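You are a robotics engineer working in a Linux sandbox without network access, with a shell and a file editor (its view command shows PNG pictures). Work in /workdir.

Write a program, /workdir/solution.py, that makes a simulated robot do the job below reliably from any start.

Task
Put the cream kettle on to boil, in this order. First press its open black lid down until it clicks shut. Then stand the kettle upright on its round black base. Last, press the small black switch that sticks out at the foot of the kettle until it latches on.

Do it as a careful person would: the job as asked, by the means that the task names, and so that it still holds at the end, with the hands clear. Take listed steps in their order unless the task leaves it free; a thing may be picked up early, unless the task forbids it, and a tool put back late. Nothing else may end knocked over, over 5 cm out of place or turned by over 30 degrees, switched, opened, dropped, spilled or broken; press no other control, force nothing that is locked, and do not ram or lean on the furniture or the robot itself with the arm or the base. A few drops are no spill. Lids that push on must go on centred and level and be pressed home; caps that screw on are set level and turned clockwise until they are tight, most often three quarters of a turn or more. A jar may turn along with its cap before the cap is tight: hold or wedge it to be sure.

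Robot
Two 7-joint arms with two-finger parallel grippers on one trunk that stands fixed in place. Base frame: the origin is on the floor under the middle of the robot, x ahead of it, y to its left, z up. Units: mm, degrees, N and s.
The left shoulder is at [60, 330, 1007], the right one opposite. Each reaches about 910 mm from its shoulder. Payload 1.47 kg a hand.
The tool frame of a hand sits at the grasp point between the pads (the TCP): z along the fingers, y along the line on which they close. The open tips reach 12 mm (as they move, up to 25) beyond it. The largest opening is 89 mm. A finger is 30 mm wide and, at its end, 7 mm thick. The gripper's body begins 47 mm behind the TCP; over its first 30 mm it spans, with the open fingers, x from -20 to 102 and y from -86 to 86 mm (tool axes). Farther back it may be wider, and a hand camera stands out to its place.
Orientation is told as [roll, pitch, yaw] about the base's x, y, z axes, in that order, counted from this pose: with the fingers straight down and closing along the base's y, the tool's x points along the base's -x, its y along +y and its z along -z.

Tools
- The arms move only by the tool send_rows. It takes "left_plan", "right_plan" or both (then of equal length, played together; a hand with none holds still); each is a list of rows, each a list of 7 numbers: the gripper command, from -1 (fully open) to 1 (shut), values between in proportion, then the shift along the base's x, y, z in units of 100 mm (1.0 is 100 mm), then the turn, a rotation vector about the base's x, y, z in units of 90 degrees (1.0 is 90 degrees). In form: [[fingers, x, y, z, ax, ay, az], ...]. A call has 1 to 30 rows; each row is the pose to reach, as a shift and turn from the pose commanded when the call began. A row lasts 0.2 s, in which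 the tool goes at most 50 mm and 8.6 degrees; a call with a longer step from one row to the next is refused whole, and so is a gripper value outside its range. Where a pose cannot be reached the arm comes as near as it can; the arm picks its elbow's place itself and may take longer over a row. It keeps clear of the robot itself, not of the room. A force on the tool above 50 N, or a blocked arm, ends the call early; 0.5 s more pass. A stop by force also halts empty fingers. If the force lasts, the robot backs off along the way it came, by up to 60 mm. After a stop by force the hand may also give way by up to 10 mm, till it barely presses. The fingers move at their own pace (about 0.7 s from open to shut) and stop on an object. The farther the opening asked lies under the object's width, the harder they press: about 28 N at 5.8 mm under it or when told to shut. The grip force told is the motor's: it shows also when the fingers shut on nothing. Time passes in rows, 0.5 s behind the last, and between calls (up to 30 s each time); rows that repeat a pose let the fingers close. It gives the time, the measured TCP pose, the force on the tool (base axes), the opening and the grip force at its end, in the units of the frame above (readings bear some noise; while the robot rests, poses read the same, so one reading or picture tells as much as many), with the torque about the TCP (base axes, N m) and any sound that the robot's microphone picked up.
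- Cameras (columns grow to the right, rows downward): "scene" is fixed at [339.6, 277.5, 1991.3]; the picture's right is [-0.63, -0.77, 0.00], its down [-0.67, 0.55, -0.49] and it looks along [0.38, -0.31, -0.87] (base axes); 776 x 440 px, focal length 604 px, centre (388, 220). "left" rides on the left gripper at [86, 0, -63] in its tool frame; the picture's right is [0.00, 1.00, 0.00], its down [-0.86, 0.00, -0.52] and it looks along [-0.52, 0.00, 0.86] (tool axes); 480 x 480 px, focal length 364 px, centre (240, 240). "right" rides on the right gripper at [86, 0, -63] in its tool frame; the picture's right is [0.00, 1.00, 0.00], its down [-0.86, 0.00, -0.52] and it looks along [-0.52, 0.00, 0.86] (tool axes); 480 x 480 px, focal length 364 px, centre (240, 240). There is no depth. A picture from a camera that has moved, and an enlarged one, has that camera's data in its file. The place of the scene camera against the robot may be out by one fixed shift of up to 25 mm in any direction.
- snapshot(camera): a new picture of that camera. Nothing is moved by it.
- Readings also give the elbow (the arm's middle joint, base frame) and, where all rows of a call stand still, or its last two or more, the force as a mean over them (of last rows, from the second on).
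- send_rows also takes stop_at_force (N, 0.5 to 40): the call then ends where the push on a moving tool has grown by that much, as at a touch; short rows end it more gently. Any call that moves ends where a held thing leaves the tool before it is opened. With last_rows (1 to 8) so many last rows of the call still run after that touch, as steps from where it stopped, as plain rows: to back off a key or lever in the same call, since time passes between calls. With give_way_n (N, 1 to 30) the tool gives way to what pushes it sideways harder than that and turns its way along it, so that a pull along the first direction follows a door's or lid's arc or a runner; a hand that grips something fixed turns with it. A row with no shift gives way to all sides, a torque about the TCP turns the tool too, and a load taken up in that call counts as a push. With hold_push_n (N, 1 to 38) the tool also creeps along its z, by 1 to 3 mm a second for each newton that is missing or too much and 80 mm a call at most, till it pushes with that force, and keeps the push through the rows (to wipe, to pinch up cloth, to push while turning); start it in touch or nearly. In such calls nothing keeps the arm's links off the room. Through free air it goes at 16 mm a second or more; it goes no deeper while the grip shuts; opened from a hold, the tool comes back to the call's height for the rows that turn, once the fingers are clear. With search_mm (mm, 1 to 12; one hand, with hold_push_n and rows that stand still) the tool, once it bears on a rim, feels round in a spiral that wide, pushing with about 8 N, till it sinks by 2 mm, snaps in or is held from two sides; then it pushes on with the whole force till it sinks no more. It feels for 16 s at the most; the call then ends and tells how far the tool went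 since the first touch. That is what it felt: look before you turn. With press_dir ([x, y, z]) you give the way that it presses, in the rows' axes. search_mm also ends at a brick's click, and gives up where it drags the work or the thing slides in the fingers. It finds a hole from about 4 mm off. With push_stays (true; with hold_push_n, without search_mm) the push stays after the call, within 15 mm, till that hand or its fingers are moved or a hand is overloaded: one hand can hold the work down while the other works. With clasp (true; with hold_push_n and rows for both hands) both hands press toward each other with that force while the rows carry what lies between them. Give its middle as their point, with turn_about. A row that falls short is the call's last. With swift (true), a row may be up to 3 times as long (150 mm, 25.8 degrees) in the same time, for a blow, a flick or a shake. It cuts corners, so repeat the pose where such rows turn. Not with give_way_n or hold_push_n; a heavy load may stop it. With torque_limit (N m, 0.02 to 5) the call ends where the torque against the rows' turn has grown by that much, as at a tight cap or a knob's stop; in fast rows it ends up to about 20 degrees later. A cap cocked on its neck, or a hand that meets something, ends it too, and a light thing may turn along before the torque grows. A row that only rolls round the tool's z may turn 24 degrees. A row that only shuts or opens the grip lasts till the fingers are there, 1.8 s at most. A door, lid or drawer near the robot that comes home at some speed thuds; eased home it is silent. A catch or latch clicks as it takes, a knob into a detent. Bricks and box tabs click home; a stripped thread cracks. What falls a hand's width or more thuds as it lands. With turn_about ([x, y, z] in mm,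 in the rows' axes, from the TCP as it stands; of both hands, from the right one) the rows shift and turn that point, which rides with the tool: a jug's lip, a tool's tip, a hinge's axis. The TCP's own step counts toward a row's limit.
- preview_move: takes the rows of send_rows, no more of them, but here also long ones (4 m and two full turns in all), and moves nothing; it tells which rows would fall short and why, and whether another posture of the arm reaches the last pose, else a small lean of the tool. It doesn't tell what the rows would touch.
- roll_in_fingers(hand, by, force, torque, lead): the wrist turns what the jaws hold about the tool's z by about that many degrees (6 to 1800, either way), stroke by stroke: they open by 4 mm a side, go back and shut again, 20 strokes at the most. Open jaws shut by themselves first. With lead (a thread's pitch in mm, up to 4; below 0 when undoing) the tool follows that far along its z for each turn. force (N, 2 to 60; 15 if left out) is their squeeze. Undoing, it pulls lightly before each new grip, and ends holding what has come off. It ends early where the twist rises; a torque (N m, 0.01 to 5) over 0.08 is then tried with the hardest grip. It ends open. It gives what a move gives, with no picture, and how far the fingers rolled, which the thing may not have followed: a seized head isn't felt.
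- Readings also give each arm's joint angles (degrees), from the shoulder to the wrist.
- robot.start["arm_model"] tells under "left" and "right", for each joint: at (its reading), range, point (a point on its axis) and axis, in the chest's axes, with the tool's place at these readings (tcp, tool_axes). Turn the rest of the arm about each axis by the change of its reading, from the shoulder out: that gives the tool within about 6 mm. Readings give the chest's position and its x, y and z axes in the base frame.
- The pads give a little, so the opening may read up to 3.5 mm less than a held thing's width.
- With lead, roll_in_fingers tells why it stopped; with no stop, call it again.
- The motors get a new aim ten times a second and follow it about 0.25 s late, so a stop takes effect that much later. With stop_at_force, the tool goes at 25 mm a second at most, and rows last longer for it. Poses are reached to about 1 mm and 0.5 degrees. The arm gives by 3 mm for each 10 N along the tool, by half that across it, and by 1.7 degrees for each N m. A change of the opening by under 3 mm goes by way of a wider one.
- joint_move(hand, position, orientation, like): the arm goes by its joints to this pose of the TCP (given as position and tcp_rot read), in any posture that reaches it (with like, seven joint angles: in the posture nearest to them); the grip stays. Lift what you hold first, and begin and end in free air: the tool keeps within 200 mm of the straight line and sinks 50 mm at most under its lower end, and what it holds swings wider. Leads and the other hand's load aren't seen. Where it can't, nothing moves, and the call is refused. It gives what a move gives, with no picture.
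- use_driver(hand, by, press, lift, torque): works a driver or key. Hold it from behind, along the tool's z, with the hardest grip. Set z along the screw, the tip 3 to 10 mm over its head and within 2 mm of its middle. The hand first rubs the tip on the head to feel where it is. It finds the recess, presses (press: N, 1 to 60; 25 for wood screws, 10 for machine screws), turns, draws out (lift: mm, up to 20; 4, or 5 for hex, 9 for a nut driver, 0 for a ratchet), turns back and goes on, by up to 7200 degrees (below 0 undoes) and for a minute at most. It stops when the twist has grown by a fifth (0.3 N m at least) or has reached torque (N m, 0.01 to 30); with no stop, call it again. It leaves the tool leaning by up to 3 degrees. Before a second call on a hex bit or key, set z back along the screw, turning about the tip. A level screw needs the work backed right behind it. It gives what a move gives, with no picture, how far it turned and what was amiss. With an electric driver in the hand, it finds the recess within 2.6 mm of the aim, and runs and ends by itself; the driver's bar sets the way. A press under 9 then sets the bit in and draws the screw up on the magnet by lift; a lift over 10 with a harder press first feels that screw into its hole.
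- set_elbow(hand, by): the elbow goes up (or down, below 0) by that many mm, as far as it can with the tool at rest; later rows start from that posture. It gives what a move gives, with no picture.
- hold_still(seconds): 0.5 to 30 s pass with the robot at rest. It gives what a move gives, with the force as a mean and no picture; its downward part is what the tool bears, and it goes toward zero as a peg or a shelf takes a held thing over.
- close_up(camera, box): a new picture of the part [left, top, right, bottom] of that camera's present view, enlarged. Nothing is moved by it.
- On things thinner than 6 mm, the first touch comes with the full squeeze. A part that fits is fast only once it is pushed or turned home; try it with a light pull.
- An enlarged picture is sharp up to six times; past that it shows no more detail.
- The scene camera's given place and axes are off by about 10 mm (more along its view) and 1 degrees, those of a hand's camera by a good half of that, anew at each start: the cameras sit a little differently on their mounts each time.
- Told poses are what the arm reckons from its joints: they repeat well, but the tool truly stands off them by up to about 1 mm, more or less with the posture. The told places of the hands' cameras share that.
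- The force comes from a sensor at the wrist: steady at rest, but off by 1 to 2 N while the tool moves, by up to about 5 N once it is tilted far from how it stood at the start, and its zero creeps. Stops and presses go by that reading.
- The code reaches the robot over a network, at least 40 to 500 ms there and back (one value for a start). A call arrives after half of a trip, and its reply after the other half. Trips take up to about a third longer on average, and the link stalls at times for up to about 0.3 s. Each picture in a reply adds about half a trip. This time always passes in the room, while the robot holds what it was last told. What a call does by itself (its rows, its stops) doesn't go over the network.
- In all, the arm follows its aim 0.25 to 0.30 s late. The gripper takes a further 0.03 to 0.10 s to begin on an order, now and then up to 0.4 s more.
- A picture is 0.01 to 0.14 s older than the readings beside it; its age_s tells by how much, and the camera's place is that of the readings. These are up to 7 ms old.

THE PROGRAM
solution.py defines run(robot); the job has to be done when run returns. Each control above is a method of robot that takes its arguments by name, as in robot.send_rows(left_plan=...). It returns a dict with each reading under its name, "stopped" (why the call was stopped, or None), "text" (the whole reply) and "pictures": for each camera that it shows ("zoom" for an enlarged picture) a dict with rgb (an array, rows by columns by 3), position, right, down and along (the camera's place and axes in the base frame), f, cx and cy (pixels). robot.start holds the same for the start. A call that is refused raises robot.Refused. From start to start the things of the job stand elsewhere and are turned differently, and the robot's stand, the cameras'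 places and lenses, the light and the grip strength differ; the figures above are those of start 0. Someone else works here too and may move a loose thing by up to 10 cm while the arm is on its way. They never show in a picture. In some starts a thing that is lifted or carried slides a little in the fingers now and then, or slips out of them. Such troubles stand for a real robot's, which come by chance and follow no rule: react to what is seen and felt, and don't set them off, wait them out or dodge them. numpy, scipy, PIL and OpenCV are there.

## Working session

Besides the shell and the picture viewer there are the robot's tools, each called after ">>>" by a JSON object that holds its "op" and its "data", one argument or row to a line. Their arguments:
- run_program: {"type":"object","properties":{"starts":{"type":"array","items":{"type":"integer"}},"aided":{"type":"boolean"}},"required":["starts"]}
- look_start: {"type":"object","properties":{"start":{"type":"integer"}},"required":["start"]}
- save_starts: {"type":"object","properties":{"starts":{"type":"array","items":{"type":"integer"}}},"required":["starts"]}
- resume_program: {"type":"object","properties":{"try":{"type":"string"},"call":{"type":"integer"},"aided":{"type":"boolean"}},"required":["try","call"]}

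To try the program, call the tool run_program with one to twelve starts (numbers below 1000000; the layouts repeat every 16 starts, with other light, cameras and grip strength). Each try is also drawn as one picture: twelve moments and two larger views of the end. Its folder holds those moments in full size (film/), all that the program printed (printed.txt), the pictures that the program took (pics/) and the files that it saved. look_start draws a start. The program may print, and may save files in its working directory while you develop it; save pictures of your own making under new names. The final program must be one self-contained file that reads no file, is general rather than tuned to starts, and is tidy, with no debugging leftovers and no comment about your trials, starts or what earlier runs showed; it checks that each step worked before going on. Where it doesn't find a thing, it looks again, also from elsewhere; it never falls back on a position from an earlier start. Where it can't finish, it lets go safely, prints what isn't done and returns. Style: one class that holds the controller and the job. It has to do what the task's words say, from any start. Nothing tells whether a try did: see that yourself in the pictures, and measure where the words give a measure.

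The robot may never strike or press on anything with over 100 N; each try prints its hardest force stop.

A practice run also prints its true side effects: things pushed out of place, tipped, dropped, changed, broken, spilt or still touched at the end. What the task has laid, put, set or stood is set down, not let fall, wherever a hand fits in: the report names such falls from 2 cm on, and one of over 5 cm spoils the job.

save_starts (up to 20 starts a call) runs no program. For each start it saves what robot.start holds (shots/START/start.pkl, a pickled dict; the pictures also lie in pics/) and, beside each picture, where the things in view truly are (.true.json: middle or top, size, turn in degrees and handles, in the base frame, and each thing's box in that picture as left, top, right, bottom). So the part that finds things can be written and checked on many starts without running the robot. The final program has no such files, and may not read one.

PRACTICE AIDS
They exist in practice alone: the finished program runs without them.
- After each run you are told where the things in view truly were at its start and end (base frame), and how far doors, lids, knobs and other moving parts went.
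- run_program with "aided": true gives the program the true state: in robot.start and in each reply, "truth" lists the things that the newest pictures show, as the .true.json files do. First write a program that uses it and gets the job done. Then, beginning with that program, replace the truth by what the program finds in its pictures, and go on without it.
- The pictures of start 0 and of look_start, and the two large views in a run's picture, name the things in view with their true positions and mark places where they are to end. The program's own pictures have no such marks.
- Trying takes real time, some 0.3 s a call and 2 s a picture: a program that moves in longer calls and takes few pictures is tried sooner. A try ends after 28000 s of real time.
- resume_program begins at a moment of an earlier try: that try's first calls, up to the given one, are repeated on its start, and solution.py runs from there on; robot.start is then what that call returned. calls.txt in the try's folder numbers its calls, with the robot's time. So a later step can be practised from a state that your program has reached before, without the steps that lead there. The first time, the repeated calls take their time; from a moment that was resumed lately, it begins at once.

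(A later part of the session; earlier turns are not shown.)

```bash
cd /workdir/dev; sed -n 860,1400p sol.py
```

```text
            return
        hand, shift, back = self.way_out
        goal = moved(backed(self.tool(hand), back), shift)
        for _ in range(6):
            before = np.array(self.readings[hand + "_ft_force"])
            if not self.follow(hand, [goal], stride=5, stop_at_force=3.5):
                self.way_out = None
                return
            push, way = self.readings[hand + "_ft_force"] - before, self.tool(hand)[:3, 2]
            aside = 5 * unit(push - (push @ way) * way)
            self.follow(hand, [moved(self.tool(hand), aside)])
            goal = moved(goal, aside)
        raise RuntimeError(f"the {hand} hand is caught")

    # Seeing.

    def kettle(self):
        return thing_frames(self.belief)["body"]

    def base(self):
        return np.array([*self.belief[BASE], COUNTER])

    def off_base(self):
        return norm(self.belief[KETTLE][:2] - self.belief[BASE])

    @staticmethod
    def as_numbers(kettle):
        axis = kettle[:3, 2]
        lean = unit(np.cross(Z, axis)) * np.degrees(np.arccos(min(axis[2], 1)))
        return [*kettle[:3, 3], *lean[:2], bearing((frame(turn=-lean) @ kettle)[:3, 0])]

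    def view(self, camera):
        picture = self.robot.snapshot(camera=camera)["pictures"][camera]
        at = np.eye(4)
        at[:3] = np.column_stack([picture[key] for key in ("right", "down", "along", "position")])
        wide_open = camera in HANDS and self.readings[camera + "_width"] > OPEN - 0.7
        return View(camera, picture["rgb"], at, picture["f"], (picture["cx"], picture["cy"]),
                    np.vstack([self.robot_balls(hand) for hand in HANDS]),
                    {"fingers": self.tool(camera)} if wide_open else {})

    def survey(self):
        """Look for kettle, base and mug from high up, from several places; tells if it worked."""
        for lookout in LOOKOUTS:
            for hand, (eye, target) in lookout.items():
                goal = looking(eye, target)
                cost, track = self.best_track(hand, [goal], OPEN)
                if np.isfinite(cost):
                    self.travel(hand, track[0], goal)
                    self.set_width(hand, OPEN)
            views = [self.view(camera) for camera in self.cameras]
            fit = self.find_base(views, self.find_kettle(views, self.belief).belief)
            fit = self.find_lid(views, fit)
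            if min(kettle_agreement(fit), agreement(fit, ["lid"]), agreement(fit, ["base"])) > 0.5:
                self.belief, self.covariance = fit.belief, fit.covariance
                self.found = self.sure = True
                if "scene" not in self.cameras:
                    self.add_scene_camera(views)
                self.find_mug(views)
                break
        return self.sure

    def add_scene_camera(self, views):
        scene, offsets = self.view("scene"), np.arange(-72, 73, 6)
        kettle, yaw = self.belief[KETTLE][:3], self.belief[KETTLE][5]
        fits = []
        for _, *spot, _ in search([scene], self.belief, kettle_pattern(self.belief[LID]),
                                  kettle + grid(offsets, offsets, 0), [yaw])[:2]:
            belief = self.belief.copy()
            belief[MOUNT["scene"]][:3] = (kettle - spot) @ scene.frame[:3, :3]
            fits.append(self.refine([*views, scene], belief, (25, 14, 7, 3)))
        fit = max(fits, key=lambda each: agreement(each, WIRES, ["scene"]))
        if agreement(fit, WIRES, ["scene"]) > 0.6:
            self.belief, self.covariance = fit.belief, fit.covariance
            self.cameras.append("scene")
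            views.append(scene)

    def look(self):
        """Update the belief from new pictures, searching for whatever is not where it was."""
        views = [self.view(camera) for camera in self.cameras]
        belief = self.belief.copy()
        if self.grip is not None:
            belief[KETTLE] = self.as_numbers(self.tool("right") @ self.grip)
        fit = self.refine(views, belief, (16, 7, 3))
        if kettle_agreement(fit) < 0.7:
            fit = max(fit, self.refine(views, belief, (35, 20, 12, 6, 3)), key=kettle_agreement)
        if kettle_agreement(fit) < 0.6:
            fit = max(fit, self.find_kettle(views, belief), key=kettle_agreement)
        fit = self.find_lid(views, fit)
        base_in_sight = sum(n for (_, part), (_, n) in fit.tally.items() if part == "base") > 40
        if base_in_sight and agreement(fit, ["base"]) < 0.45:
            fit = max(fit, self.find_base(views, fit.belief), key=lambda f: agreement(f, ["base"]))
        if kettle_agreement(fit) < 0.5:
            self.sure = False
            raise RuntimeError("the kettle is lost from sight")
        self.belief[KETTLE] = fit.belief[KETTLE]
        if self.grip is not None:
            self.grip = inv(self.tool("right")) @ self.kettle()
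        self.sure = not base_in_sight or agreement(fit, ["base"]) > 0.35
        if not self.sure:
            raise RuntimeError("the base is lost from sight")
        self.belief, self.covariance, self.found = fit.belief, fit.covariance, True
        self.find_mug(views)

    def refine(self, views, belief, reaches, base_spread=3):
        """Fit the outlines, trusting the past for the cameras but hardly for the things."""
        belief, covariance = belief.copy(), self.covariance.copy()
        spread = [15, 15, 10, 5, 5, 12, 3, 7]
        belief[LID], belief[SWITCH] = LID_OPEN * (belief[LID] > 40), SWITCH_ON / 2
        if self.grip is None and norm(belief[KETTLE][:2] - belief[BASE]) > CLEAR_OF_BASE:
            belief[KETTLE][2:5], spread[2:5] = (COUNTER, 0, 0), (0.4, 0.1, 0.1)
            belief[SWITCH] = 0
        loose = slice(KETTLE.start, BASE.start)
        covariance[loose] = covariance[:, loose] = 0
        drift = 3 * ([0.3] * 3 + [0.04] * 3) + spread + [base_spread] * 2
        return fit_outlines(views, belief, covariance + np.diag(np.square(drift)), reaches)

    def find_kettle(self, views, belief):
        guesses = [(*row, lid) for lid in (0, LID_OPEN) for row in
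                   search(views, belief, kettle_pattern(lid), COUNTER_SPOTS, range(-180, 180, 12))]
        guesses = [(*belief[KETTLE][[0, 1, 5]], belief[LID])] * self.found + [
            (x, y, yaw, lid) for _, x, y, _, yaw, lid in sorted(guesses, reverse=True)[:5]]
        fits = []
        for x, y, yaw, lid in guesses:
            guess = belief.copy()
            guess[KETTLE], guess[LID] = (*resting((x, y), belief[BASE]), yaw), lid
            fits.append(self.refine(views, guess, (25, 14, 7, 3)))
            if kettle_agreement(fits[-1]) > 0.75:
                break
        return max(fits, key=kettle_agreement)

    def find_lid(self, views, fit):
        if agreement(fit, ["lid"]) > 0.6:
            return fit
        guess = fit.belief.copy()
        guess[LID] = LID_OPEN - guess[LID]
        return max(fit, self.refine(views, guess, (10, 5, 3)), key=lambda f: agreement(f, ["lid"]))

    def find_base(self, views, belief):
        """Try where the counter shows black, and then places where the kettle would cover it."""
        kettle = placed_balls(thing_frames(belief)["body"], KETTLE_BALLS)
        guesses = search(views, belief, BASE_PATTERN, COUNTER_SPOTS, known=[kettle])[:3, 1:3]
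        covered = belief[KETTLE][:2] + [(0, 0), *ring(35, 0, 6)[1:, :2]]
        fits = []
        for spot in [*guesses, *covered]:
            guess = belief.copy()
            guess[BASE] = spot
            fits.append(self.refine(views, guess, (25, 12, 6, 3), base_spread=20))
            if agreement(fits[-1], ["base"]) > 0.7:
                break
        return max(fits, key=lambda fit: agreement(fit, ["base"]))

    def find_mug(self, views):
        """Note where the mug stands if that fits clearly better than where it stood."""
        kettle = placed_balls(self.kettle(), KETTLE_BALLS)
        seek = partial(search, views, self.belief, known=[kettle])
        score, *spot, _ = seek(MUG_PATTERN[:1], COUNTER_SPOTS)[0]
        before = 0 if self.mug is None else seek(MUG_PATTERN[:1], self.mug[None, :3, 3])[0, 0]
        if score > max(before, 0) + 0.45:
            around = spot + grid(range(-12, 13, 3), range(-12, 13, 3), 0)
            _, *spot, yaw = seek(MUG_PATTERN, around, range(0, 360, 10))[0]
            self.mug = upright(spot, yaw)

    def watch(self, hand, plan):
        """Put the idle hand where it sees the planned work from above, clear of the other arm."""
        working = self.arm_balls(plan.hand, plan.track[::4], OPEN).reshape(-1, 5)
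        working = np.vstack([working, self.robot_balls(plan.hand)])
        target = self.kettle()[:3, 3] + 110 * Z
        post = (430, 1.7 * self.shoulder(hand)[1], 0)
        for distance, offset, rise in product((520, 600, 700), (0, -20, 20), (45, 55)):
            way = aim(target, bearing(target - post) + offset, rise)
            goal = looking(backed(way, distance)[:3, 3], target)
            cost, track = self.best_track(hand, [goal], OPEN)
            if (np.isfinite(cost) and goal[2, 3] > COUNTER + 340
                    and self.ball_gap(self.arm_balls(hand, track[0], OPEN), working) > 50):
                if norm(goal[:3, 3] - self.tool(hand)[:3, 3]) > 40:
                    self.travel(hand, track[0], goal)
                self.set_width(hand, OPEN)
                return
        raise RuntimeError("there is no room for the idle hand")

    # The arms' model and planning.

    def arm_model(self, hand):
        model = self.readings["arm_model"][hand]
        chest, tool = np.eye(4), np.eye(4)
        chest[:3] = np.column_stack([*self.readings["chest axes"], self.readings["chest position"]])
        tool[:3] = np.column_stack([*model["tool_axes"], model["tcp"]])
        points, axes = place(chest, model["point"]), unit(np.array(model["axis"]) @ chest[:3, :3].T)
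        twists = np.zeros((7, 4, 4))
        twists[:, :3, :3] = np.cross(np.eye(3), axes[:, None])
        twists[:, :3, 3] = np.cross(points, axes)
        low, high = np.transpose(model["range"]) + [[4], [-4]]
        low[3], high[3], low[5], high[5] = 24, 160, -70, 135
        return dict(at=np.array(model["at"]), points=points, axes=axes, twists=twists,
                    tool=chest @ tool, low=low, high=high)

    def shoulder(self, hand):
        return self.arms[hand]["points"][1]

    def chain(self, hand, joints):
        """The joints' points and axes, and the tool's frame, at these joint angles."""
        arm = self.arms[hand]
        angles = np.radians(joints - arm["at"])[..., None, None]
        twists = arm["twists"]
        turns = np.eye(4) + np.sin(angles) * twists + (1 - np.cos(angles)) * (twists @ twists)
        at, points, axes = np.eye(4), [], []
        for joint in range(7):
            at = at @ turns[..., joint, :, :]
            points.append(at[..., :3, :3] @ arm["points"][joint] + at[..., :3, 3])
            axes.append(at[..., :3, :3] @ arm["axes"][joint])
        return np.stack(points, -2), np.stack(axes, -2), at @ arm["tool"]

    def slopes(self, hand, joints):
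        """How the tool shifts and turns with each joint; a turn counts as its arc at 300 mm."""
        points, axes, tool = self.chain(hand, joints)
        return np.concatenate([np.cross(axes, tool[..., None, :3, 3] - points), 300 * axes], -1)

    def solve(self, hand, joints, goal, rounds):
        """Joint angles that reach the goal by the least motion, and by how much they miss it."""
        arm = self.arms[hand]
        for _ in range(rounds):
            shift, turn = difference(self.chain(hand, joints)[2], goal)
            miss = np.concatenate([shift, 300 * np.radians(turn)], -1)
            slopes = self.slopes(hand, joints)
            square = np.swapaxes(slopes, -1, -2) @ slopes + 30 * np.eye(6)
            step = np.degrees(slopes @ np.linalg.solve(square, miss[..., None]))[..., 0]
            step /= np.maximum(np.abs(step).max(-1, keepdims=True) / 20, 1)
            joints = np.clip(joints + step, arm["low"], arm["high"])
        return joints, norm(miss, axis=-1)

    def trace(self, hand, joints, steps):
        """The joint angles at each step that rows through them lead to, and the greatest miss."""
        track, misses = [], []
        for step in steps:
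            joints, miss = self.solve(hand, joints, step, 4)
            track.append(joints)
            misses.append(miss)
        return np.array(track), np.max(misses, axis=0)

    def elbow_height(self, hand, joints):
        return self.chain(hand, joints)[0][..., 3, 2]

    def shoulder_torque(self, hand, joints):
        """What the shoulder has to bear, in N m, from the arm's weight and the held kettle's."""
        points, axes, tool = self.chain(hand, joints)
        kettle = tool @ inv(straddle(-70, 20))
        masses = [(points[..., 3, :], 3.6), (points[..., 5, :], 1.9),
                  (backed(tool, 167)[..., :3, 3], 2.45), (kettle[..., :3, 3], 1.41)]
        moment = sum(mass * (spot - points[..., 1, :]) for spot, mass in masses)
        return 9.81e-3 * np.abs((np.cross(moment, Z) * axes[..., 1, :]).sum(-1))

    def stretch(self, hand, tools):
        """The least distance from shoulder to wrist with which the tool can be in these frames."""
        way = tools[..., :3, 3] - 247 * tools[..., :3, 2] - self.shoulder(hand)
        along = (way * tools[..., :3, 2]).sum(-1)
        return np.hypot(along, np.sqrt((way ** 2).sum(-1) - along ** 2) - 76)

    def link_balls(self, hand, joints):
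        points, axes, _ = self.chain(hand, joints)
        shoulder, elbow, wrist = points[..., 1, :], points[..., 3, :], points[..., 5, :]
        balls = [(shoulder + share * (elbow - shoulder), 62) for share in (0, 0.35, 0.7, 1)]
        balls += [(wrist - back * axes[..., 4, :], radius)
                  for back, radius in ((60, 52), (110, 52), (170, 47), (230, 47), (290, 50))]
        balls += [(wrist + side * axes[..., 5, :], 47) for side in (-28, 28)]
        return np.stack([np.insert(middle, (3, 3), (radius, 0), -1) for middle, radius in balls], -2)

    def arm_balls(self, hand, joints, width):
        hand_part = hand_balls(self.chain(hand, joints)[2], width)
        return np.concatenate([self.link_balls(hand, joints), hand_part], -2)

    def robot_balls(self, hand):
        width = np.clip(self.readings[hand + "_width"], 0, OPEN)
        return np.vstack([self.link_balls(hand, self.joints(hand)),
                          hand_balls(self.tool(hand), width)])

    @staticmethod
    def ball_gap(these, those):
        these, those = these[these[:, 3] > 8], those[those[:, 3] > 8]
        apart = norm(these[:, None, :3] - those[:, :3], axis=-1)
        return (apart - these[:, None, 3] - those[:, 3]).min()

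    def room_gap(self, balls, with_kettle):
        """How far these balls keep from the counter and from what stands, or may stand, on it."""
        counter = to_box(balls[..., :3], (1400, 0, 0), (1000, 2000, COUNTER)) - balls[..., 3]
        if not self.found:
            anything = to_box(balls[..., :3], (1480, 0, 0), (1000, 2000, COUNTER + 320))
            return np.minimum(counter, anything - balls[..., 3]).min(-1)
        frames = {part: at for part, at in thing_frames(self.belief).items()
                  if with_kettle or part == "base"}
        if self.mug is not None:
            frames["mug"] = self.mug
        return np.minimum(counter.min(-1), clearance(frames, balls))

    def kettle_gap(self, kettles, with_base=True):
        frames = {"base": frame(self.base())} if with_base else {}
        if self.mug is not None:
            frames["mug"] = self.mug
        return clearance(frames, placed_balls(kettles, KETTLE_BALLS)).min() if frames else np.inf

    def rate(self, hand, joints, path, loaded):
        """From each posture: the track along the path, and its cost, infinite if it is unsafe."""
        arm = self.arms[hand]
        track, miss = self.trace(hand, joints, between(path, 30, 8))
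        links = self.link_balls(hand, track)
        gap = np.minimum(self.room_gap(links, False).min(0),
                         self.room_gap(links[0], self.grip is None))
        spare = np.minimum(track - arm["low"], arm["high"] - track).min((0, 2))
        agility = np.linalg.svd(self.slopes(hand, track), compute_uv=False)[..., -1].min(0)
        reserve = SHOULDER_TORQUE - loaded * self.shoulder_torque(hand, track).max(0)
        cost = (np.maximum(70 - gap, 0) ** 2 / 10 + 4 * np.maximum(25 - spare, 0)
                + 4 * np.maximum(60 - agility, 0) + 40 * np.maximum(4 - reserve, 0))
        cost[(miss > 2) | (gap < 15) | (spare < 2) | (agility < 15) | (reserve < 0)] = np.inf
        return track, cost

    def best_track(self, hand, path, width, loaded=False):
        """The cost and the joint angles of the best way for the arm to follow the path."""
        steps = between(path, 45, 12)
        if (self.stretch(hand, steps).max() > FULL_STRETCH
                or self.room_gap(hand_balls(steps, width), False).min() < 8):
            return np.inf, None
        now, toward = self.joints(hand), bearing(steps[0, :3, 3] - self.shoulder(hand))
        seeds = self.random.uniform((toward - 70, -20, -70, 50, -130, 0, -130),
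                                    (toward + 70, 80, 70, 140, 130, 80, 130), (48, 7))
        joints = self.solve(hand, np.vstack([now, seeds]), steps[0], 30)[0]
        track, cost = self.rate(hand, joints, path, loaded)
        cost += (0.3 * norm(track[0] - now, axis=1) + 0.2 * norm(track - HOME, axis=2).mean(0)
                 + 0.2 * (1300 - self.elbow_height(hand, track[0])))
        return cost.min(), track[:, cost.argmin()]

    def choose(self, what, width, options, loaded=False):
        """Of the options that look best and that an arm can follow, the one best followed."""
        plans = []
        for cost, hand, path, choice in sorted(options, key=lambda option: option[0])[:40]:
            effort, track = self.best_track(hand, path, width, loaded)
            if np.isfinite(effort):
                plans.append((cost + 0.2 * effort, Plan(hand, path, track, choice)))
            if len(plans) == 6:
                break
        if not plans:
            raise RuntimeError(f"no hand can get at {what}")
        return min(plans, key=lambda entry: entry[0])[1]

    def swivels(self, hand):
        """The present posture, and those that raising or lowering the elbow leads to."""
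        found = [self.joints(hand)]
        tool = self.chain(hand, found[0])[2]
        for sign in (-1, 1):
            joints = found[0]
            for _ in range(14):
                idle = np.linalg.svd(self.slopes(hand, joints).T)[2][-1]
                trials = self.solve(hand, joints + np.outer((-8, 8), idle), tool, 3)[0]
                rises = sign * (self.elbow_height(hand, trials) - self.elbow_height(hand, joints))
                joints = trials[rises.argmax()]
                if rises.max() < 3 or self.room_gap(self.link_balls(hand, joints), False) < 15:
                    break
                found.append(joints)
        return np.array(found)

    def route(self, hand, posture):
        """Postures on a clear way to this one, over raised ones where the direct way is blocked."""
        now, other = self.joints(hand), self.robot_balls(OTHER[hand])
        detours = [[]]
        for shift in ((-60, 0, 190), (-160, 0, 120), (-120, 0, 320)):
            up, down = (self.solve(hand, joints, moved(self.chain(hand, joints)[2], shift), 15)[0]
                        for joints in (now, posture))
            detours += [[down], [up], [up, down]]
        for vias in [*detours, [up, HOME, down]]:
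            corners = [now, *vias, posture]
            stops = np.vstack([now] + [np.linspace(a, b, int(np.abs(b - a).max() / 40) + 2)[1:]
                                       for a, b in zip(corners, corners[1:])])
            passed = np.linspace(stops[:-1], stops[1:], 9, axis=1).reshape(-1, 7)
            swept = self.arm_balls(hand, passed, self.width[hand])
            gaps = np.minimum(self.room_gap(swept, True), [self.ball_gap(b, other) for b in swept])
            if gaps.min() > min(35, gaps[0] - 3, gaps[-1] - 3):
                return stops[1:]
        raise RuntimeError(f"the {hand} arm has no clear way")

    # Moving.

    def call(self, control, **arguments):
        reply = getattr(self.robot, control)(**arguments)
        self.readings.update(reply)
        self.clicked |= any("heard" in line and "click" in line for line in reply["text"].split("\n"))
        return reply

    def joints(self, hand):
        return np.array(self.readings[hand + "_joint angles"], float)

    def tool(self, hand):
        turn = Rotation.from_euler("xyz", self.readings[hand + "_tcp_rot"], degrees=True)
        at = frame(self.readings[hand + "_position"], turn.as_rotvec(degrees=True))
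        return at @ frame(turn=180 * Y)

    def send(self, hand, tools, **guard):
        """One row for each frame; tells whether the call was stopped."""
        shift, turn = difference(self.tool(hand), np.asarray(tools))
        fingers = np.full(len(tools), 1 - 2 * self.width[hand] / OPEN)
        rows = np.column_stack([fingers, shift / 100, turn / 90]).tolist()
        reply = self.call("send_rows", **{hand + "_plan": rows}, **guard)
        if "out of reach" in reply["text"] and norm(self.tool(hand)[:3, 3] - tools[-1][:3, 3]) > 3:
            raise RuntimeError(f"the {hand} hand fell short")
        return bool(reply["stopped"])

    def follow(self, hand, tools, stride=20, swing=6, **guard):
        """Go through the frames along straight lines; tells whether the hand was stopped."""
        steps = between([self.tool(hand), *tools], stride, swing)[1:]
        return any(self.send(hand, steps[i:i + 30], **guard) for i in range(0, len(steps), 30))

    def creep(self, hand, tools):
        if self.follow(hand, tools, stride=5, stop_at_force=4):
            raise RuntimeError(f"the {hand} hand touched something on its way in")

    def set_width(self, hand, width):
        if abs(width - self.width[hand]) > 1:
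            self.width[hand] = width
            self.send(hand, [self.tool(hand)] * 3)

    def travel(self, hand, posture, goal):
        """Go through free air to the goal, planning anew when the arm strays from the route."""
        self.withdraw()
        for _ in range(6):
            stops = self.route(hand, posture)
            for joints in stops[:-1]:
                self.leg(hand, joints, self.chain(hand, joints)[2])
                if np.abs(self.joints(hand) - joints).max() > 25:
                    break
            else:
                self.leg(hand, posture, goal)
                return
        raise RuntimeError(f"the {hand} arm does not take the posture")

    def leg(self, hand, joints, tool):
        """Move to a posture nearby: by rows where they lead there, else by the joints."""
        tools = [*self.chain(hand, np.linspace(self.joints(hand), joints, 6)[1:-1])[2], tool]
        track, miss = self.trace(hand, self.joints(hand), tools)
        if miss < 3 and np.abs(track[-1] - joints).max() < 15:
            stopped = self.follow(hand, tools, stride=35, swing=8)
        else:
            turn = Rotation.from_matrix((tool @ frame(turn=180 * Y))[:3, :3])
            stopped = self.call("joint_move", hand=hand, position=tool[:3, 3].tolist(),
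                                orientation=turn.as_euler("xyz", degrees=True).tolist(),
                                like=joints.tolist())["stopped"]
        if stopped:
            raise RuntimeError(f"the {hand} arm was stopped on its way")

    def trim_elbow(self, hand, path, loaded=False):
        """Raise or lower the elbow to where the arm can best follow the path."""
        for _ in range(3):
            postures = self.swivels(hand)
            rises = self.elbow_height(hand, postures) - self.elbow_height(hand, postures[0])
            cost = self.rate(hand, postures, [self.tool(hand), *path], loaded)[1]
            best = np.argmin(cost + 0.15 * np.abs(rises) + 12 * (rises != 0))
            if best == 0:
                break
            self.call("set_elbow", hand=hand, by=float(rises[best]))
        if np.isinf(cost[best]):
            raise RuntimeError(f"the {hand} arm cannot follow its path safely")


def run(robot):
    KettleJob(robot).run()
```

```bash
cd /workdir/dev; cat wrap.py mk.sh lg.sh lk.py off.py cord1.py t9.py ed.py; ls; ls ../runs | tail -30; ls ../shots | head -50 | tr '\n' ' '
```

```text
import pickle, time, sys
np.set_printoptions(suppress=True, precision=1, linewidth=220)
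_print = print
def _s(*a):
    with open('log.txt', 'a') as f: f.write(' '.join(' '.join(str(x) for x in a).split()).replace('[ ','[').replace(' ]',']') + '\n')
def print(*a): _print(*a); _s(*a)
class Logged(KettleJob):
    n = 0; nl = 0; truth = None; views = ()
    def call(self, control, **a):
        if control == 'joint_move': j0 = self.joints(a['hand'])
        try: r = super().call(control, **a)
        except self.robot.Refused as e:
            _s('  REFUSED', control, e); raise
        self.n += 1
        h = a.get('hand') or ('left' if 'left_plan' in a else 'right')
        extra = [l[:75] for l in r['text'].split('\n') if not l.startswith(('left_', 'right_', 'chest', 'time', 'left joints', 'right joints', 'stops so')) and l.strip()]
        if control == 'joint_move':
            d = np.abs(self.joints(h) - a['like']).max()
            e = norm(self.chain(h, np.array(a['like']))[0][3] - self.chain(h, self.joints(h))[0][3])
            if d > 8 or extra: _s('  jm', self.n, h[0], 'off', round(d), 'elbow', round(e), 'from', j0.round(), 'want', np.round(a['like']), 'got', self.joints(h).round(), extra)
        else:
            f = sys._getframe(1)
            while f.f_code.co_name in ('send', 'follow', '<genexpr>', 'creep'): f = f.f_back
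            if f.f_code.co_name != 'leg' or extra: _s(' ', self.n, f.f_code.co_name, h[0], 't', r['time'], self.tool(h)[:3, 3].round(), 'F', r[h + '_ft_force'], 'w', r[h + '_width'], r[h + '_finger_force'], (self.quality(h, self.joints(h)[None]) if self.grip is not None or control == 'set_elbow' else ''), a.get('by', ''), extra or '')
        return r
    def view(self, camera):
        snap = self.robot.snapshot; me = self
        class R:
            def snapshot(s, camera):
                o = snap(camera=camera); me.n += 1
                for t in o.get('truth', []): me.T[t['name']] = t
                return o
        if camera == 'left': self.T = {}; self.views = []
        r, self.robot = self.robot, R()
        try: v = super().view(camera)
        finally: self.robot = r
        self.views.append(v)
        return v
    def refine(self, *a, **k):
        f = super().refine(*a, **k); self.fits.append(f); return f
    def report(self, tag):
        T = self.T; s = ''
        if all(k in T for k in ('kettle', 'kettle lid', 'kettle switch')):
            A = np.array([[31.5, 0, 98], [124.2, 0, 113], [61, 0, 199], [36, -62.4, 22]]); B = np.array([T['kettle']['centre'], T['kettle']['handles'][0], T['kettle lid']['pivot'], T['kettle switch']['pivot']])
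            R = Rotation.align_vectors(B - B.mean(0), A - A.mean(0))[0]; t = np.array(self.as_numbers(frame(B.mean(0) - R.apply(A.mean(0)), R.as_rotvec(degrees=True))))
            d = self.belief[KETTLE] - t; d[5] = wrapped(d[5]); s = f"err {d} true {T['kettle lid']['now']} {T['kettle switch']['now']}"
        if 'kettle base' in T:
            b = T['kettle base']; s += f" dB {self.belief[BASE] - (b.get('top') or b['centre'])[:2]}"
        f = [x for x in self.fits if x.belief is self.belief] or self.fits[-1:]
        _s(tag, self.nl, 'K', self.belief[KETTLE], self.belief[24:26], 'off', round(self.off_base(), 1), 'ag', *['%.2f' % agreement(f[0], p) for p in (KETTLE_PARTS, ['handle'], ['lid'], ['switch'], ['base'])], 'fits', len(self.fits), s, 'mug', None if self.mug is None else np.round([*self.mug[:2, 3], bearing(self.mug[:3, 0])]))
    def logged(self, tag, fn):
        self.fits = []; before = (self.belief.copy(), self.covariance.copy(), None if self.grip is None else self.tool('right') @ self.grip)
        try: return fn()
        finally:
            if self.fits:
                self.report(tag)
                pickle.dump(([tuple(v) for v in self.views], before, self.belief, self.fits[-1].belief), open(f'look_{self.nl:02d}.pkl', 'wb')); self.nl += 1
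    def quality(self, h, track):
        return 'gap %.0f agil %.0f tq %.1f' % (self.room_gap(self.link_balls(h, track), False).min(), np.linalg.svd(self.slopes(h, track), compute_uv=False)[..., -1].min(), self.shoulder_torque(h, track).max())
    def look(self): self.logged('LOOK', super().look)
    def survey(self):
        r = self.logged('SURVEY', super().survey); _s('cams', self.cameras, 'base', self.belief[BASE]); return r
    def choose(self, what, width, options, loaded=False):
        p = super().choose(what, width, options, loaded); c = p.choice
        if what == 'the handle': c = (round(wrapped(bearing(c[0][:3, 2]) - 180)), round(-np.degrees(np.arcsin(c[0][2, 2]))), round(c[1]))
        elif 'side' in what: c = np.array(self.as_numbers(self.kettle() @ c[1]))
        _s('PLAN', what, p.hand, np.round(c), p.track[0].round(), p.track[-4].round(), self.quality(p.hand, p.track)); return p
def run(robot):
    Logged(robot).run()
#!/bin/bash
cd /workdir && cat dev/sol.py dev/wrap.py > solution.py && python -c "import ast;ast.parse(open('solution.py').read())" && echo ok
#!/bin/bash
# lg.sh run_dir [from-pattern] : compact log
sed 's/\. / /g; s/\.\]/]/g; s/ mug .*//; s/ dB .*//; s/, / /g; s/the force on the tool changed by as much.*/force/' /workdir/runs/$1/log.txt | awk -v pat="${2:-.}" '$0~pat{p=1} p' | cut -c1-200
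"""lk.py run_dir n [n...] : draw the looks with the believed outlines"""
import sys,pickle
from sol import *
from PIL import Image
d=sys.argv[1]; rows=[]
for n in sys.argv[2:]:
    views,before,after,last=pickle.load(open(f'/workdir/runs/{d}/look_{int(n):02d}.pkl','rb')); views=[View(*v) for v in views]
    row=np.zeros((480,480*2+776,3),np.uint8); x=0
    for v in views:
        im=np.ascontiguousarray(v.rgb).copy(); fr=dict(thing_frames(last),**v.fingers)
        for part,(p,_) in outlines(v,last).items():
            for u in project(v,camera_frame(v,last),place(fr[part],p)): im[int(u[1]),int(u[0])]=(0,255,0)
        row[:im.shape[0],x:x+im.shape[1]]=im; x+=im.shape[1]
    rows.append(row)
Image.fromarray(np.vstack(rows)).save('/tmp/s.png')
"""offline: plan on the true places of the 16 layouts"""
import sys,time,pickle,json,glob
from sol import *
class Fake:
    Refused=KeyError
def job(n):
    f=Fake(); f.start=pickle.load(open(f'../shots/{n}/start.pkl','rb')); j=KettleJob(f)
    T={}
    for p in glob.glob(f'../shots/{n}/pics/*.true.json'):
        for t in json.load(open(p))['things']: T[t['name']]=t
    k=T['kettle']; a=np.radians(k['yaw']); b=T['kettle base']; b=b.get('top') or b['centre']
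    j.belief[KETTLE]=[k['centre'][0]-31.5*np.cos(a),k['centre'][1]-31.5*np.sin(a),910,0,0,k['yaw']]; j.belief[BASE]=b[:2]; j.found=j.sure=True
    j.mug=upright((*MUG.get(n,(594,-288)),910),70)
    return j
MUG={3:(644,-288),8:(644,-288),4:(594,-338),12:(594,-338)}
def ql(j,p): return 'gap %.0f ag %.0f tq %.1f' % (j.room_gap(j.link_balls(p.hand, p.track), False).min(), np.linalg.svd(j.slopes(p.hand, p.track), compute_uv=False)[..., -1].min(), j.shoulder_torque(p.hand, p.track).max())
if __name__=='__main__':
  for n in map(int,sys.argv[1:]):
    j=job(n); t=time.time(); s=f"{n} {j.belief[KETTLE][[0,1,5]].round()}"
    p=j.choose('lid',0,j.lid_options()); s+=f" lid {p.hand[0]}"; j.belief[LID]=0
    for i in range(4):
        try: p=j.choose('h',80,j.carry_options(),True); break
        except RuntimeError:
            q=j.choose('s',0,j.shove_options()); j.belief[KETTLE]=j.as_numbers(j.kettle()@q.choice[1]); s+=f" | shove {q.hand[0]} {j.belief[KETTLE][[0,1,5]].round()}"
    g,h=p.choice; skew=wrapped(bearing(g[:3,2])-180); st=j.stretch('right',j.chain('right',p.track)[2])
    s+=f" | skew {skew:.0f} p {-np.degrees(np.arcsin(g[2,2])):.0f} h {h:.0f} str {st.max():.0f} q {p.track[0].round()} {p.track[-4].round()} {ql(j,p)}"
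    j.belief[KETTLE]=[*j.belief[BASE],927,0,0,h-180-skew]
    p=j.choose('sw',0,j.switch_options()); s+=f" sw {np.round(p.choice)} {ql(j,p)[:-8]} {time.time()-t:.0f}s"
    print(' '.join(s.replace('. ',' ').replace('.]',']').split()).replace('[ ','['),flush=True)
import sys,pickle,time
from sol import *
from PIL import Image, ImageDraw
def load(d,n):
    views,before,after,last=pickle.load(open(f'/workdir/runs/{d}/look_{int(n):02d}.pkl','rb')); return [View(*v) for v in views],after
def ridge(view,dist):
    red=cv2.GaussianBlur(view.rgb[...,0].astype(np.float32),(0,0),0.7)+8
    k=int(2.2*7*view.focal/dist)//2*2+3
    closed=cv2.morphologyEx(red,cv2.MORPH_CLOSE,cv2.getStructuringElement(cv2.MORPH_ELLIPSE,(k,k)))
    return 1-red/closed,closed
if __name__=='__main__':
  rows=[]
  for d,n in (('017_start23',0),('017_start29',0),('017_start22',0)):
    views,b=load(d,n); base=np.array([*b[BASE],COUNTER]); tiles=[]
    g=np.stack(np.meshgrid(np.arange(-170,150,2.5),np.arange(-160,280,2.5),np.arange(2,150,2.5),indexing='ij'),-1)+base
    E=[]
    for v in views:
        cam=camera_frame(v,b); r,_=ridge(v,norm(base-cam[:3,3])); u=project(v,cam,g)
        E.append(map_coordinates(r,[u[...,1]-.5,u[...,0]-.5],order=1))
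        c=project(v,cam,base+(20,40,30)); h=int(190*v.focal/norm(base-cam[:3,3]))
        tiles.append(Image.fromarray(np.clip(r*500,0,255).astype(np.uint8)).crop((int(c[0])-h,int(c[1])-h,int(c[0])+h,int(c[1])+h)).resize((320,320)).convert('RGB'))
    e=np.min(E,0)
    for ax in (2,0):
        m=np.clip(e.max(ax)*900,0,255).astype(np.uint8); m=m[::-1,::-1] if ax==2 else m.T[::-1,::-1]
        im=Image.fromarray(m).resize((m.shape[1]*2,m.shape[0]*2)).convert('RGB')
        if ax==2: cx,cy=280/2.5*2,150/2.5*2; ImageDraw.Draw(im).ellipse((cx-72,cy-72,cx+72,cy+72),outline=(255,0,0))
        tiles.append(im)
    row=Image.new('RGB',(320*3+352*2,320)); x=0
    for t in tiles: row.paste(t,(x,0)); x+=t.size[0]
    rows.append(np.array(row))
    pts=g[e>0.12]-base; w=e[e>0.12]
    print(d,[ (y,*np.round(pts[(abs(pts[:,1]-y)<3)][w[(abs(pts[:,1]-y)<3)].argmax()][[0,2]]).astype(int).tolist()) for y in range(-120,240,20) if (abs(pts[:,1]-y)<3).any()])
  Image.fromarray(np.vstack(rows)).save('/tmp/s.png')
from off import *
from PIL import Image, ImageDraw
S=Image.new('RGB',(4*400,4*300))
for n in range(16):
    st=pickle.load(open(f'../shots/{n}/start.pkl','rb')); p=st['pictures']['scene']
    T=json.load(open(glob.glob(f'../shots/{n}/pics/*scene.true.json')[0]))['things']; b=[t for t in T if t['name']=='kettle base']
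    j=job(n); at=np.eye(4); at[:3]=np.column_stack([p[k] for k in ("right","down","along","position")])
    v=View('scene',p['rgb'],at,p['f'],(p['cx'],p['cy']),None,None)
    c=project(v,at,np.array([*j.belief[BASE]+(30,50),930]))
    im=Image.fromarray(p['rgb']).crop((int(c[0])-133,int(c[1])-100,int(c[0])+133,int(c[1])+100)).resize((400,300),Image.BICUBIC)
    ImageDraw.Draw(im).text((4,4),f"{n} {j.belief[BASE]} {b[0].get('yaw') if b else ''}",fill=(0,0,255))
    S.paste(im,(n%4*400,n//4*300))
S.save('/tmp/s.png')
def sub(f,*pairs):
    s=open(f).read()
    for a,b in zip(pairs[::2],pairs[1::2]):
        assert s.count(a)==1,(s.count(a),a)
        s=s.replace(a,b)
    open(f,'w').write(s)
K.json
X.pkl
base.py
cal.py
cord1.py
ed.py
lg.sh
lk.py
mk.sh
model.py
off.py
off2.py
off3.py
old
sheet.py
sol.py
t1.py
t2.py
t3.py
t4.py
t5.py
t6.py
t7.py
t8.py
t9.py
vis.py
wrap.py
002_start3
003_start3
004_start4
005_start5
006_start5
007_start5
008_start13
009_start12
010_start4
011_start0
012_start17
012_start19
013_start18
013_start20
013_start21
013_start22
013_start23
013_start24
014_start23
015_start22
016_start4
017_start22
017_start23
017_start28
017_start29
0 1 10 11 12 13 14 15 2 3 4 5 6 7 8 9 
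```

```bash
cd /workdir/dev; python t9.py; ./lg.sh 017_start23 | head -90
```

```text
SURVEY 0 K [790.2 118.2 909.9 -0 -0 -143.8] [82.4 3] off 315.5 ag 0.95 0.98 0.92 0.88 0.87 fits 4 err [0.1 -1.3 -0.2 0 0.2 0.1] true 81.8 0.0
cams ['left' 'right' 'scene'] base [979 -134.6]
PLAN the lid left [4 34 76] [37 13 -8 78 -38 45 50] [29 20 -10 79 -33 33 46] gap 217 agil 79 tq 40.4
11 set_width l t 32.8 [457 309 1319] F [-0.3 -0.2 -0.4] w 0.0 18.2
LOOK 1 K [790.2 119.1 910 -0 0 -143.6] [82.3 0.7] off 315.4 ag 0.95 0.95 0.87 0.95 0.91 fits 1 err [0.2 -0.4 -0.2 0 0.2 0.3] true 81.8 0.0
18 shut_lid l t 49.1 [790 125 1173] F [-0.4 -0.1 0.3] w 0.0 18.1 ['heard: click']
19 shut_lid l t 51.3 [790 126 1162] F [-0.3 0.1 1.5] w 0.0 17.5 ['stopped in row 6 (left hand): force
20 withdraw l t 55.7 [791 126 1251] F [-0.7 0.1 0.0] w 0.0 18.3
LOOK 2 K [790.9 118.6 910.1 0 0 -143.9] [-1.1 1.4] off 314.7 ag 0.93 0.95 0.84 0.81 0.91 fits 1 err [0.8 -1 -0 0.1 0.2 0] true -0.0 0.0
PLAN the handle right [-68 17 -23] [23 59 69 70 -122 113 148] [-19 63 67 67 -131 62 133] gap 36 agil 78 tq 46.4
28 set_width l t 66.0 [584 373 1290] F [-0.5 -0.1 -0.2] w 88.8 0.0
LOOK 3 K [790.3 120.3 910.1 -0 0 -143.6] [0.1 0.9] off 315.1 ag 0.93 0.95 0.58 0.89 0.91 fits 2 err [0.2 0.8 -0.1 0 0.2 0.2] true -0.0 0.0
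39 pick_up r t 84.9 [656 68 1033] F [0.9 -0.6 0.6] w 88.8 0.0
LOOK 4 K [790.1 120.2 910 -0 0 -143.6] [0.3 2.4] off 315.1 ag 0.91 0.89 0.75 0.84 0.94 fits 1 err [0 0.7 -0.1 0 0.2 0.3] true -0.0 0.0
43 set_width r t 87.6 [656 68 1034] F [0.9 -0.6 0.4] w 79.9 0.1
44 pick_up r t 90.6 [699 40 1017] F [0.7 -0.4 0.4] w 79.9 0.1
LOOK 5 K [790.4 119.8 909.9 -0 0 -143.6] [-0.3 5.1] off 314.8 ag 0.81 0.77 0.75 0.77 0.92 fits 1 err [0.4 0.2 -0.3 0 0.2 0.3] true -0.0 0.0
48 pick_up r t 92.9 [701 40 1018] F [1.1 -0.3 0.8] w 79.9 0.0
49 set_width r t 94.3 [701 40 1018] F [0.9 -0.6 0.8] w 67.9 0.1
50 pick_up r t 95.5 [701 40 1029] F [1.6 0.5 -1.4] w 67.7 0.1
51 set_width r t 96.9 [700 40 1030] F [1.8 0.9 0.9] w 59.5 10.7 gap 138 agil 81 tq 45.2
52 pick_up r t 100.4 [701 41 1066] F [0.5 -0.2 -13.4] w 59.3 9.5 gap 170 agil 76 tq 45.2
LOOK 6 K [775.1 136.5 945.7 2.6 2.3 -136] [-0.4 2.7] off 337.5 ag 0.89 0.83 0.80 0.93 0.88 fits 1 err [0 0.2 -0.9 -0.1 0.2 0.6] true -0.0 -0.0
56 glide r t 102.9 [696 46 1067] F [0.2 -0.6 -13.0] w 59.3 9.5 gap 159 agil 78 tq 45.3
57 glide r t 105.9 [785 -68 1068] F [0.7 -0.7 -13.4] w 59.3 9.2 gap 158 agil 94 tq 43.1
LOOK 7 K [846 36.6 946 1.2 1.9 -127.6] [-0.1 1.5] off 215.0 ag 0.92 0.92 0.78 0.93 0.91 fits 1 err [0.4 -0.4 -0.2 -0.2 0 0.1] true -0.0 0.0
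61 glide r t 109.5 [781 -66 1068] F [0.9 -0.3 -13.5] w 59.3 10.2 gap 151 agil 97 tq 42.7
62 glide r t 114.7 [925 -238 1068] F [0.3 0.4 -13.4] w 59.5 9.6 gap 51 agil 61 tq 49.5
LOOK 8 K [941.5 -114.4 947.1 1.9 5 -108] [-0.4 0.6] off 77.2 ag 0.92 0.89 0.76 0.93 0.66 fits 12 err [0.8 -1.1 -0.8 -0.6 -0 -0] true -0.0 -0.0
Setback: the right arm cannot follow its path safely
66 glide r t 133.7 [780 -68 1070] F [0.9 -1.0 -12.9] w 59.5 10.0 gap 129 agil 62 tq 48.8
67 put_down r t 138.3 [780 -68 1032] F [0.3 -1.1 -6.6] w 59.3 10.1 gap 96 agil 67 tq 48.7 ['stopped in row 20 (right hand): force
68 set_width r t 141.0 [779 -68 1028] F [1.1 -0.3 0.7] w 68.4 0.1
LOOK 9 K [849.9 32.3 909.9 -0 0 -130] [-0.5 1.9] off 241.7 ag 0.89 0.83 0.80 0.88 0.86 fits 1 err [1.2 -0.4 -0 -0.2 -0.2 0.4] true -0.0 0.0
72 put_down r t 143.5 [778 -68 1019] F [0.9 -0.5 0.8] w 68.4 0.0
73 set_width r t 145.7 [779 -68 1020] F [1.0 -0.3 0.6] w 80.4 0.1
74 withdraw r t 150.1 [712 -7 1030] F [0.7 -0.4 0.6] w 80.4 0.0
LOOK 10 K [850.1 32.3 909.9 -0 -0 -130.2] [-0.3 1.7] off 241.6 ag 0.93 0.93 0.76 0.87 0.80 fits 1 err [1.4 -0.5 -0 -0.2 -0.2 0.2] true -0.0 0.0
PLAN the handle right [-61 17 -17] [-22 37 73 107 -118 71 152] [-12 70 60 46 -126 45 123] gap 32 agil 52 tq 49.7
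82 set_width r t 161.8 [678 -44 1050] F [0.5 -0.7 0.5] w 88.8 0.1
83 trim_elbow r t 163.0 [678 -44 1049] F [0.3 -0.6 0.6] w 88.8 0.1 gap 153 agil 136 tq 25.0 -62.87423128286173
LOOK 11 K [849.7 33.1 910.2 0 0 -130.1] [-0.7 1.2] off 242.2 ag 0.95 0.96 0.62 0.94 0.86 fits 1 err [1 0.3 0.3 -0.1 -0.2 0.3] true -0.0 0.0
87 pick_up r t 167.5 [730 -54 1034] F [0.4 -1.1 0.8] w 88.8 0.1
LOOK 12 K [849.7 33.1 910 -0 -0 -130.2] [-0.4 1.4] off 241.7 ag 0.91 0.90 0.72 0.86 0.87 fits 1 err [1 0.3 0.1 -0.2 -0.2 0.2] true -0.0 0.0
91 set_width r t 170.1 [730 -54 1034] F [0.7 -0.9 0.6] w 79.9 0.1
92 pick_up r t 172.9 [781 -64 1017] F [0.4 -0.7 0.5] w 79.9 0.0
LOOK 13 K [849.6 32.7 909.8 -0 0 -130.1] [-0.5 2.4] off 241.3 ag 0.89 0.86 0.72 0.82 0.84 fits 1 err [0.9 -0.1 -0.1 -0.2 -0.2 0.3] true -0.0 0.0
96 pick_up r t 175.0 [780 -64 1018] F [0.4 -0.8 0.3] w 79.9 0.1
97 set_width r t 176.4 [780 -64 1018] F [0.6 -0.6 0.6] w 67.9 0.0
98 pick_up r t 177.8 [780 -64 1029] F [1.2 0.2 -1.5] w 67.7 0.0
99 set_width r t 179.2 [780 -63 1030] F [0.3 -0.2 1.2] w 60.0 11.5 gap 104 agil 129 tq 34.8
100 pick_up r t 182.6 [780 -64 1066] F [0.5 -1.1 -13.3] w 59.5 10.7 gap 127 agil 125 tq 34.3
LOOK 14 K [820.2 47.8 943.6 2.2 5.2 -119.6] [-0.4 0.3] off 272.3 ag 0.86 0.81 0.76 0.80 0.86 fits 2 err [0.4 -0.3 -0.6 -0.3 0.2 0.3] true -0.0 0.0
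Setback: the right arm cannot follow its path safely
104 put_down r t 190.2 [779 -63 1034] F [0.4 -0.2 -8.5] w 59.3 10.4 gap 104 agil 131 tq 34.2 ['stopped in row 18 (right hand): force
105 set_width r t 192.7 [780 -64 1034] F [0.9 -1.8 -1.8] w 68.4 0.3
LOOK 15 K [827.7 44.4 910 -0 0 -117.1] [0.1 2.4] off 264.5 ag 0.90 0.82 0.71 0.93 0.87 fits 1 err [-0 0.7 0.1 0 -0.1 0.6] true -0.0 0.0
109 put_down r t 196.5 [776 -67 1017] F [0.5 -0.7 0.6] w 68.4 0.0
110 set_width r t 197.9 [776 -67 1017] F [0.4 -0.9 0.4] w 80.4 0.0
111 withdraw r t 202.3 [691 -51 1043] F [0.6 -0.8 0.4] w 80.4 0.0
LOOK 16 K [828.2 44.8 909.8 0 0 -117.4] [-0.9 0.3] off 264.6 ag 0.94 0.94 0.69 0.93 0.86 fits 1 err [0.5 1.1 -0.1 0 -0.1 0.3] true -0.0 0.0
PLAN the handle right [-61 17 -17] [-42 57 92 117 -136 68 139] [-20 73 77 59 -139 55 122] gap 29 agil 55 tq 48.9
116 set_width r t 208.2 [677 -68 1050] F [0.3 -1.4 0.4] w 88.8 0.1
LOOK 17 K [827.9 45.1 910.1 0 0 -117.3] [-0.7 1] off 264.9 ag 0.94 0.94 0.62 0.95 0.85 fits 1 err [0.2 1.5 0.2 0 -0.1 0.4] true -0.0 0.0
120 pick_up r t 213.0 [730 -66 1034] F [0.1 -1.0 0.6] w 88.8 0.0
LOOK 18 K [827.8 45 910.1 -0 -0 -117.3] [-0 1.7] off 264.7 ag 0.94 0.94 0.71 0.93 0.86 fits 1 err [0.1 1.4 0.2 -0 -0.1 0.4] true -0.0 0.0
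124 set_width r t 216.1 [730 -66 1034] F [0.3 -1.1 0.8] w 79.9 0.1
125 pick_up r t 218.9 [782 -65 1017] F [-0.1 -1.2 0.7] w 79.9 0.0
LOOK 19 K [827.8 44.7 909.9 -0 0 -117.3] [-0.1 2.4] off 264.2 ag 0.90 0.83 0.70 0.91 0.85 fits 1 err [0.1 1 0 -0 -0.1 0.4] true -0.0 0.0
129 pick_up r t 221.2 [783 -66 1018] F [0.2 -1.1 0.6] w 79.9 0.0
130 set_width r t 222.6 [782 -66 1018] F [0.3 -1.1 0.7] w 67.9 0.0
131 pick_up r t 223.8 [782 -65 1029] F [0.3 -0.2 -1.3] w 67.7 0.0
132 set_width r t 225.2 [782 -66 1030] F [1.3 -0.8 2.0] w 60.0 11.2 gap 68 agil 127 tq 31.3
133 pick_up r t 228.7 [782 -66 1066] F [0.5 -1.7 -13.3] w 60.0 10.9 gap 94 agil 125 tq 31.0
LOOK 20 K [795.5 52.1 942.4 0.4 5.7 -106.4] [-0.5 2] off 292.5 ag 0.89 0.80 0.74 0.93 0.83 fits 2 err [0.9 0 -0.8 -0.3 -0 -0] true -0.0 -0.0
Setback: the right arm cannot follow its path safely
137 put_down r t 235.8 [781 -64 1035] F [-0.1 -0.8 -8.8] w 59.5 11.1 gap 69 agil 127 tq 31.0 ['stopped in row 17 (right hand): force
138 set_width r t 237.8 [781 -65 1035] F [-0.9 -2.9 -4.5] w 68.4 0.0
LOOK 21 K [803.6 51 910 -0 0 -104.7] [-0.2 1.8] off 285.9 ag 0.89 0.74 0.79 0.93 0.88 fits 1 err [-0.2 1.1 -0.1 -0.1 -0.1 0.7] true -0.0 0.0
142 put_down r t 241.7 [778 -70 1016] F [0.4 -1.4 0.8] w 68.4 0.1
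143 set_width r t 243.1 [778 -70 1016] F [0.3 -1.2 0.7] w 80.4 0.1
144 withdraw r t 247.5 [692 -73 1043] F [0.0 -1.3 0.8] w 80.4 0.0
LOOK 22 K [803.8 51.3 909.9 0 0 -105] [-1 0.2] off 286.3 ag 0.94 0.94 0.76 0.93 0.87 fits 1 err [0.4 0.9 -0.2 -0.1 -0.1 0.2] true -0.0 0.0
PLAN the handle right [-61 17 -17] [-52 61 93 118 -140 49 132] [-20 73 77 59 -139 55 122] gap 22 agil 55 tq 49.0
150 set_width r t 255.8 [681 -92 1049] F [0.0 -1.6 0.2] w 88.3 0.1
151 trim_elbow r t 257.1 [681 -92 1049] F [0.1 -0.9 1.0] w 88.3 0.1 gap 99 agil 98 tq 15.2 76.10772263104855
LOOK 23 K [803.7 51.2 910.1 0 0 -104.9] [-0.8 0.8] off 286.4 ag 0.95 0.95 0.70 0.95 0.88 fits 1 err [0.2 0.8 0 -0.1 -0.1 0.3] true -0.0 0.0
155 pick_up r t 261.7 [732 -78 1034] F [0.2 -1.7 0.5] w 88.3 0.1
LOOK 24 K [803.5 51.1 910 -0 -0 -104.9] [-0.2 1.1] off 286.0 ag 0.94 0.92 0.76 0.93 0.87 fits 1 err [0.1 0.8 -0.1 -0.2 -0.1 0.3] true -0.0 0.0
159 set_width r t 264.6 [732 -78 1034] F [0.6 -1.5 0.4] w 80.4 0.0
```

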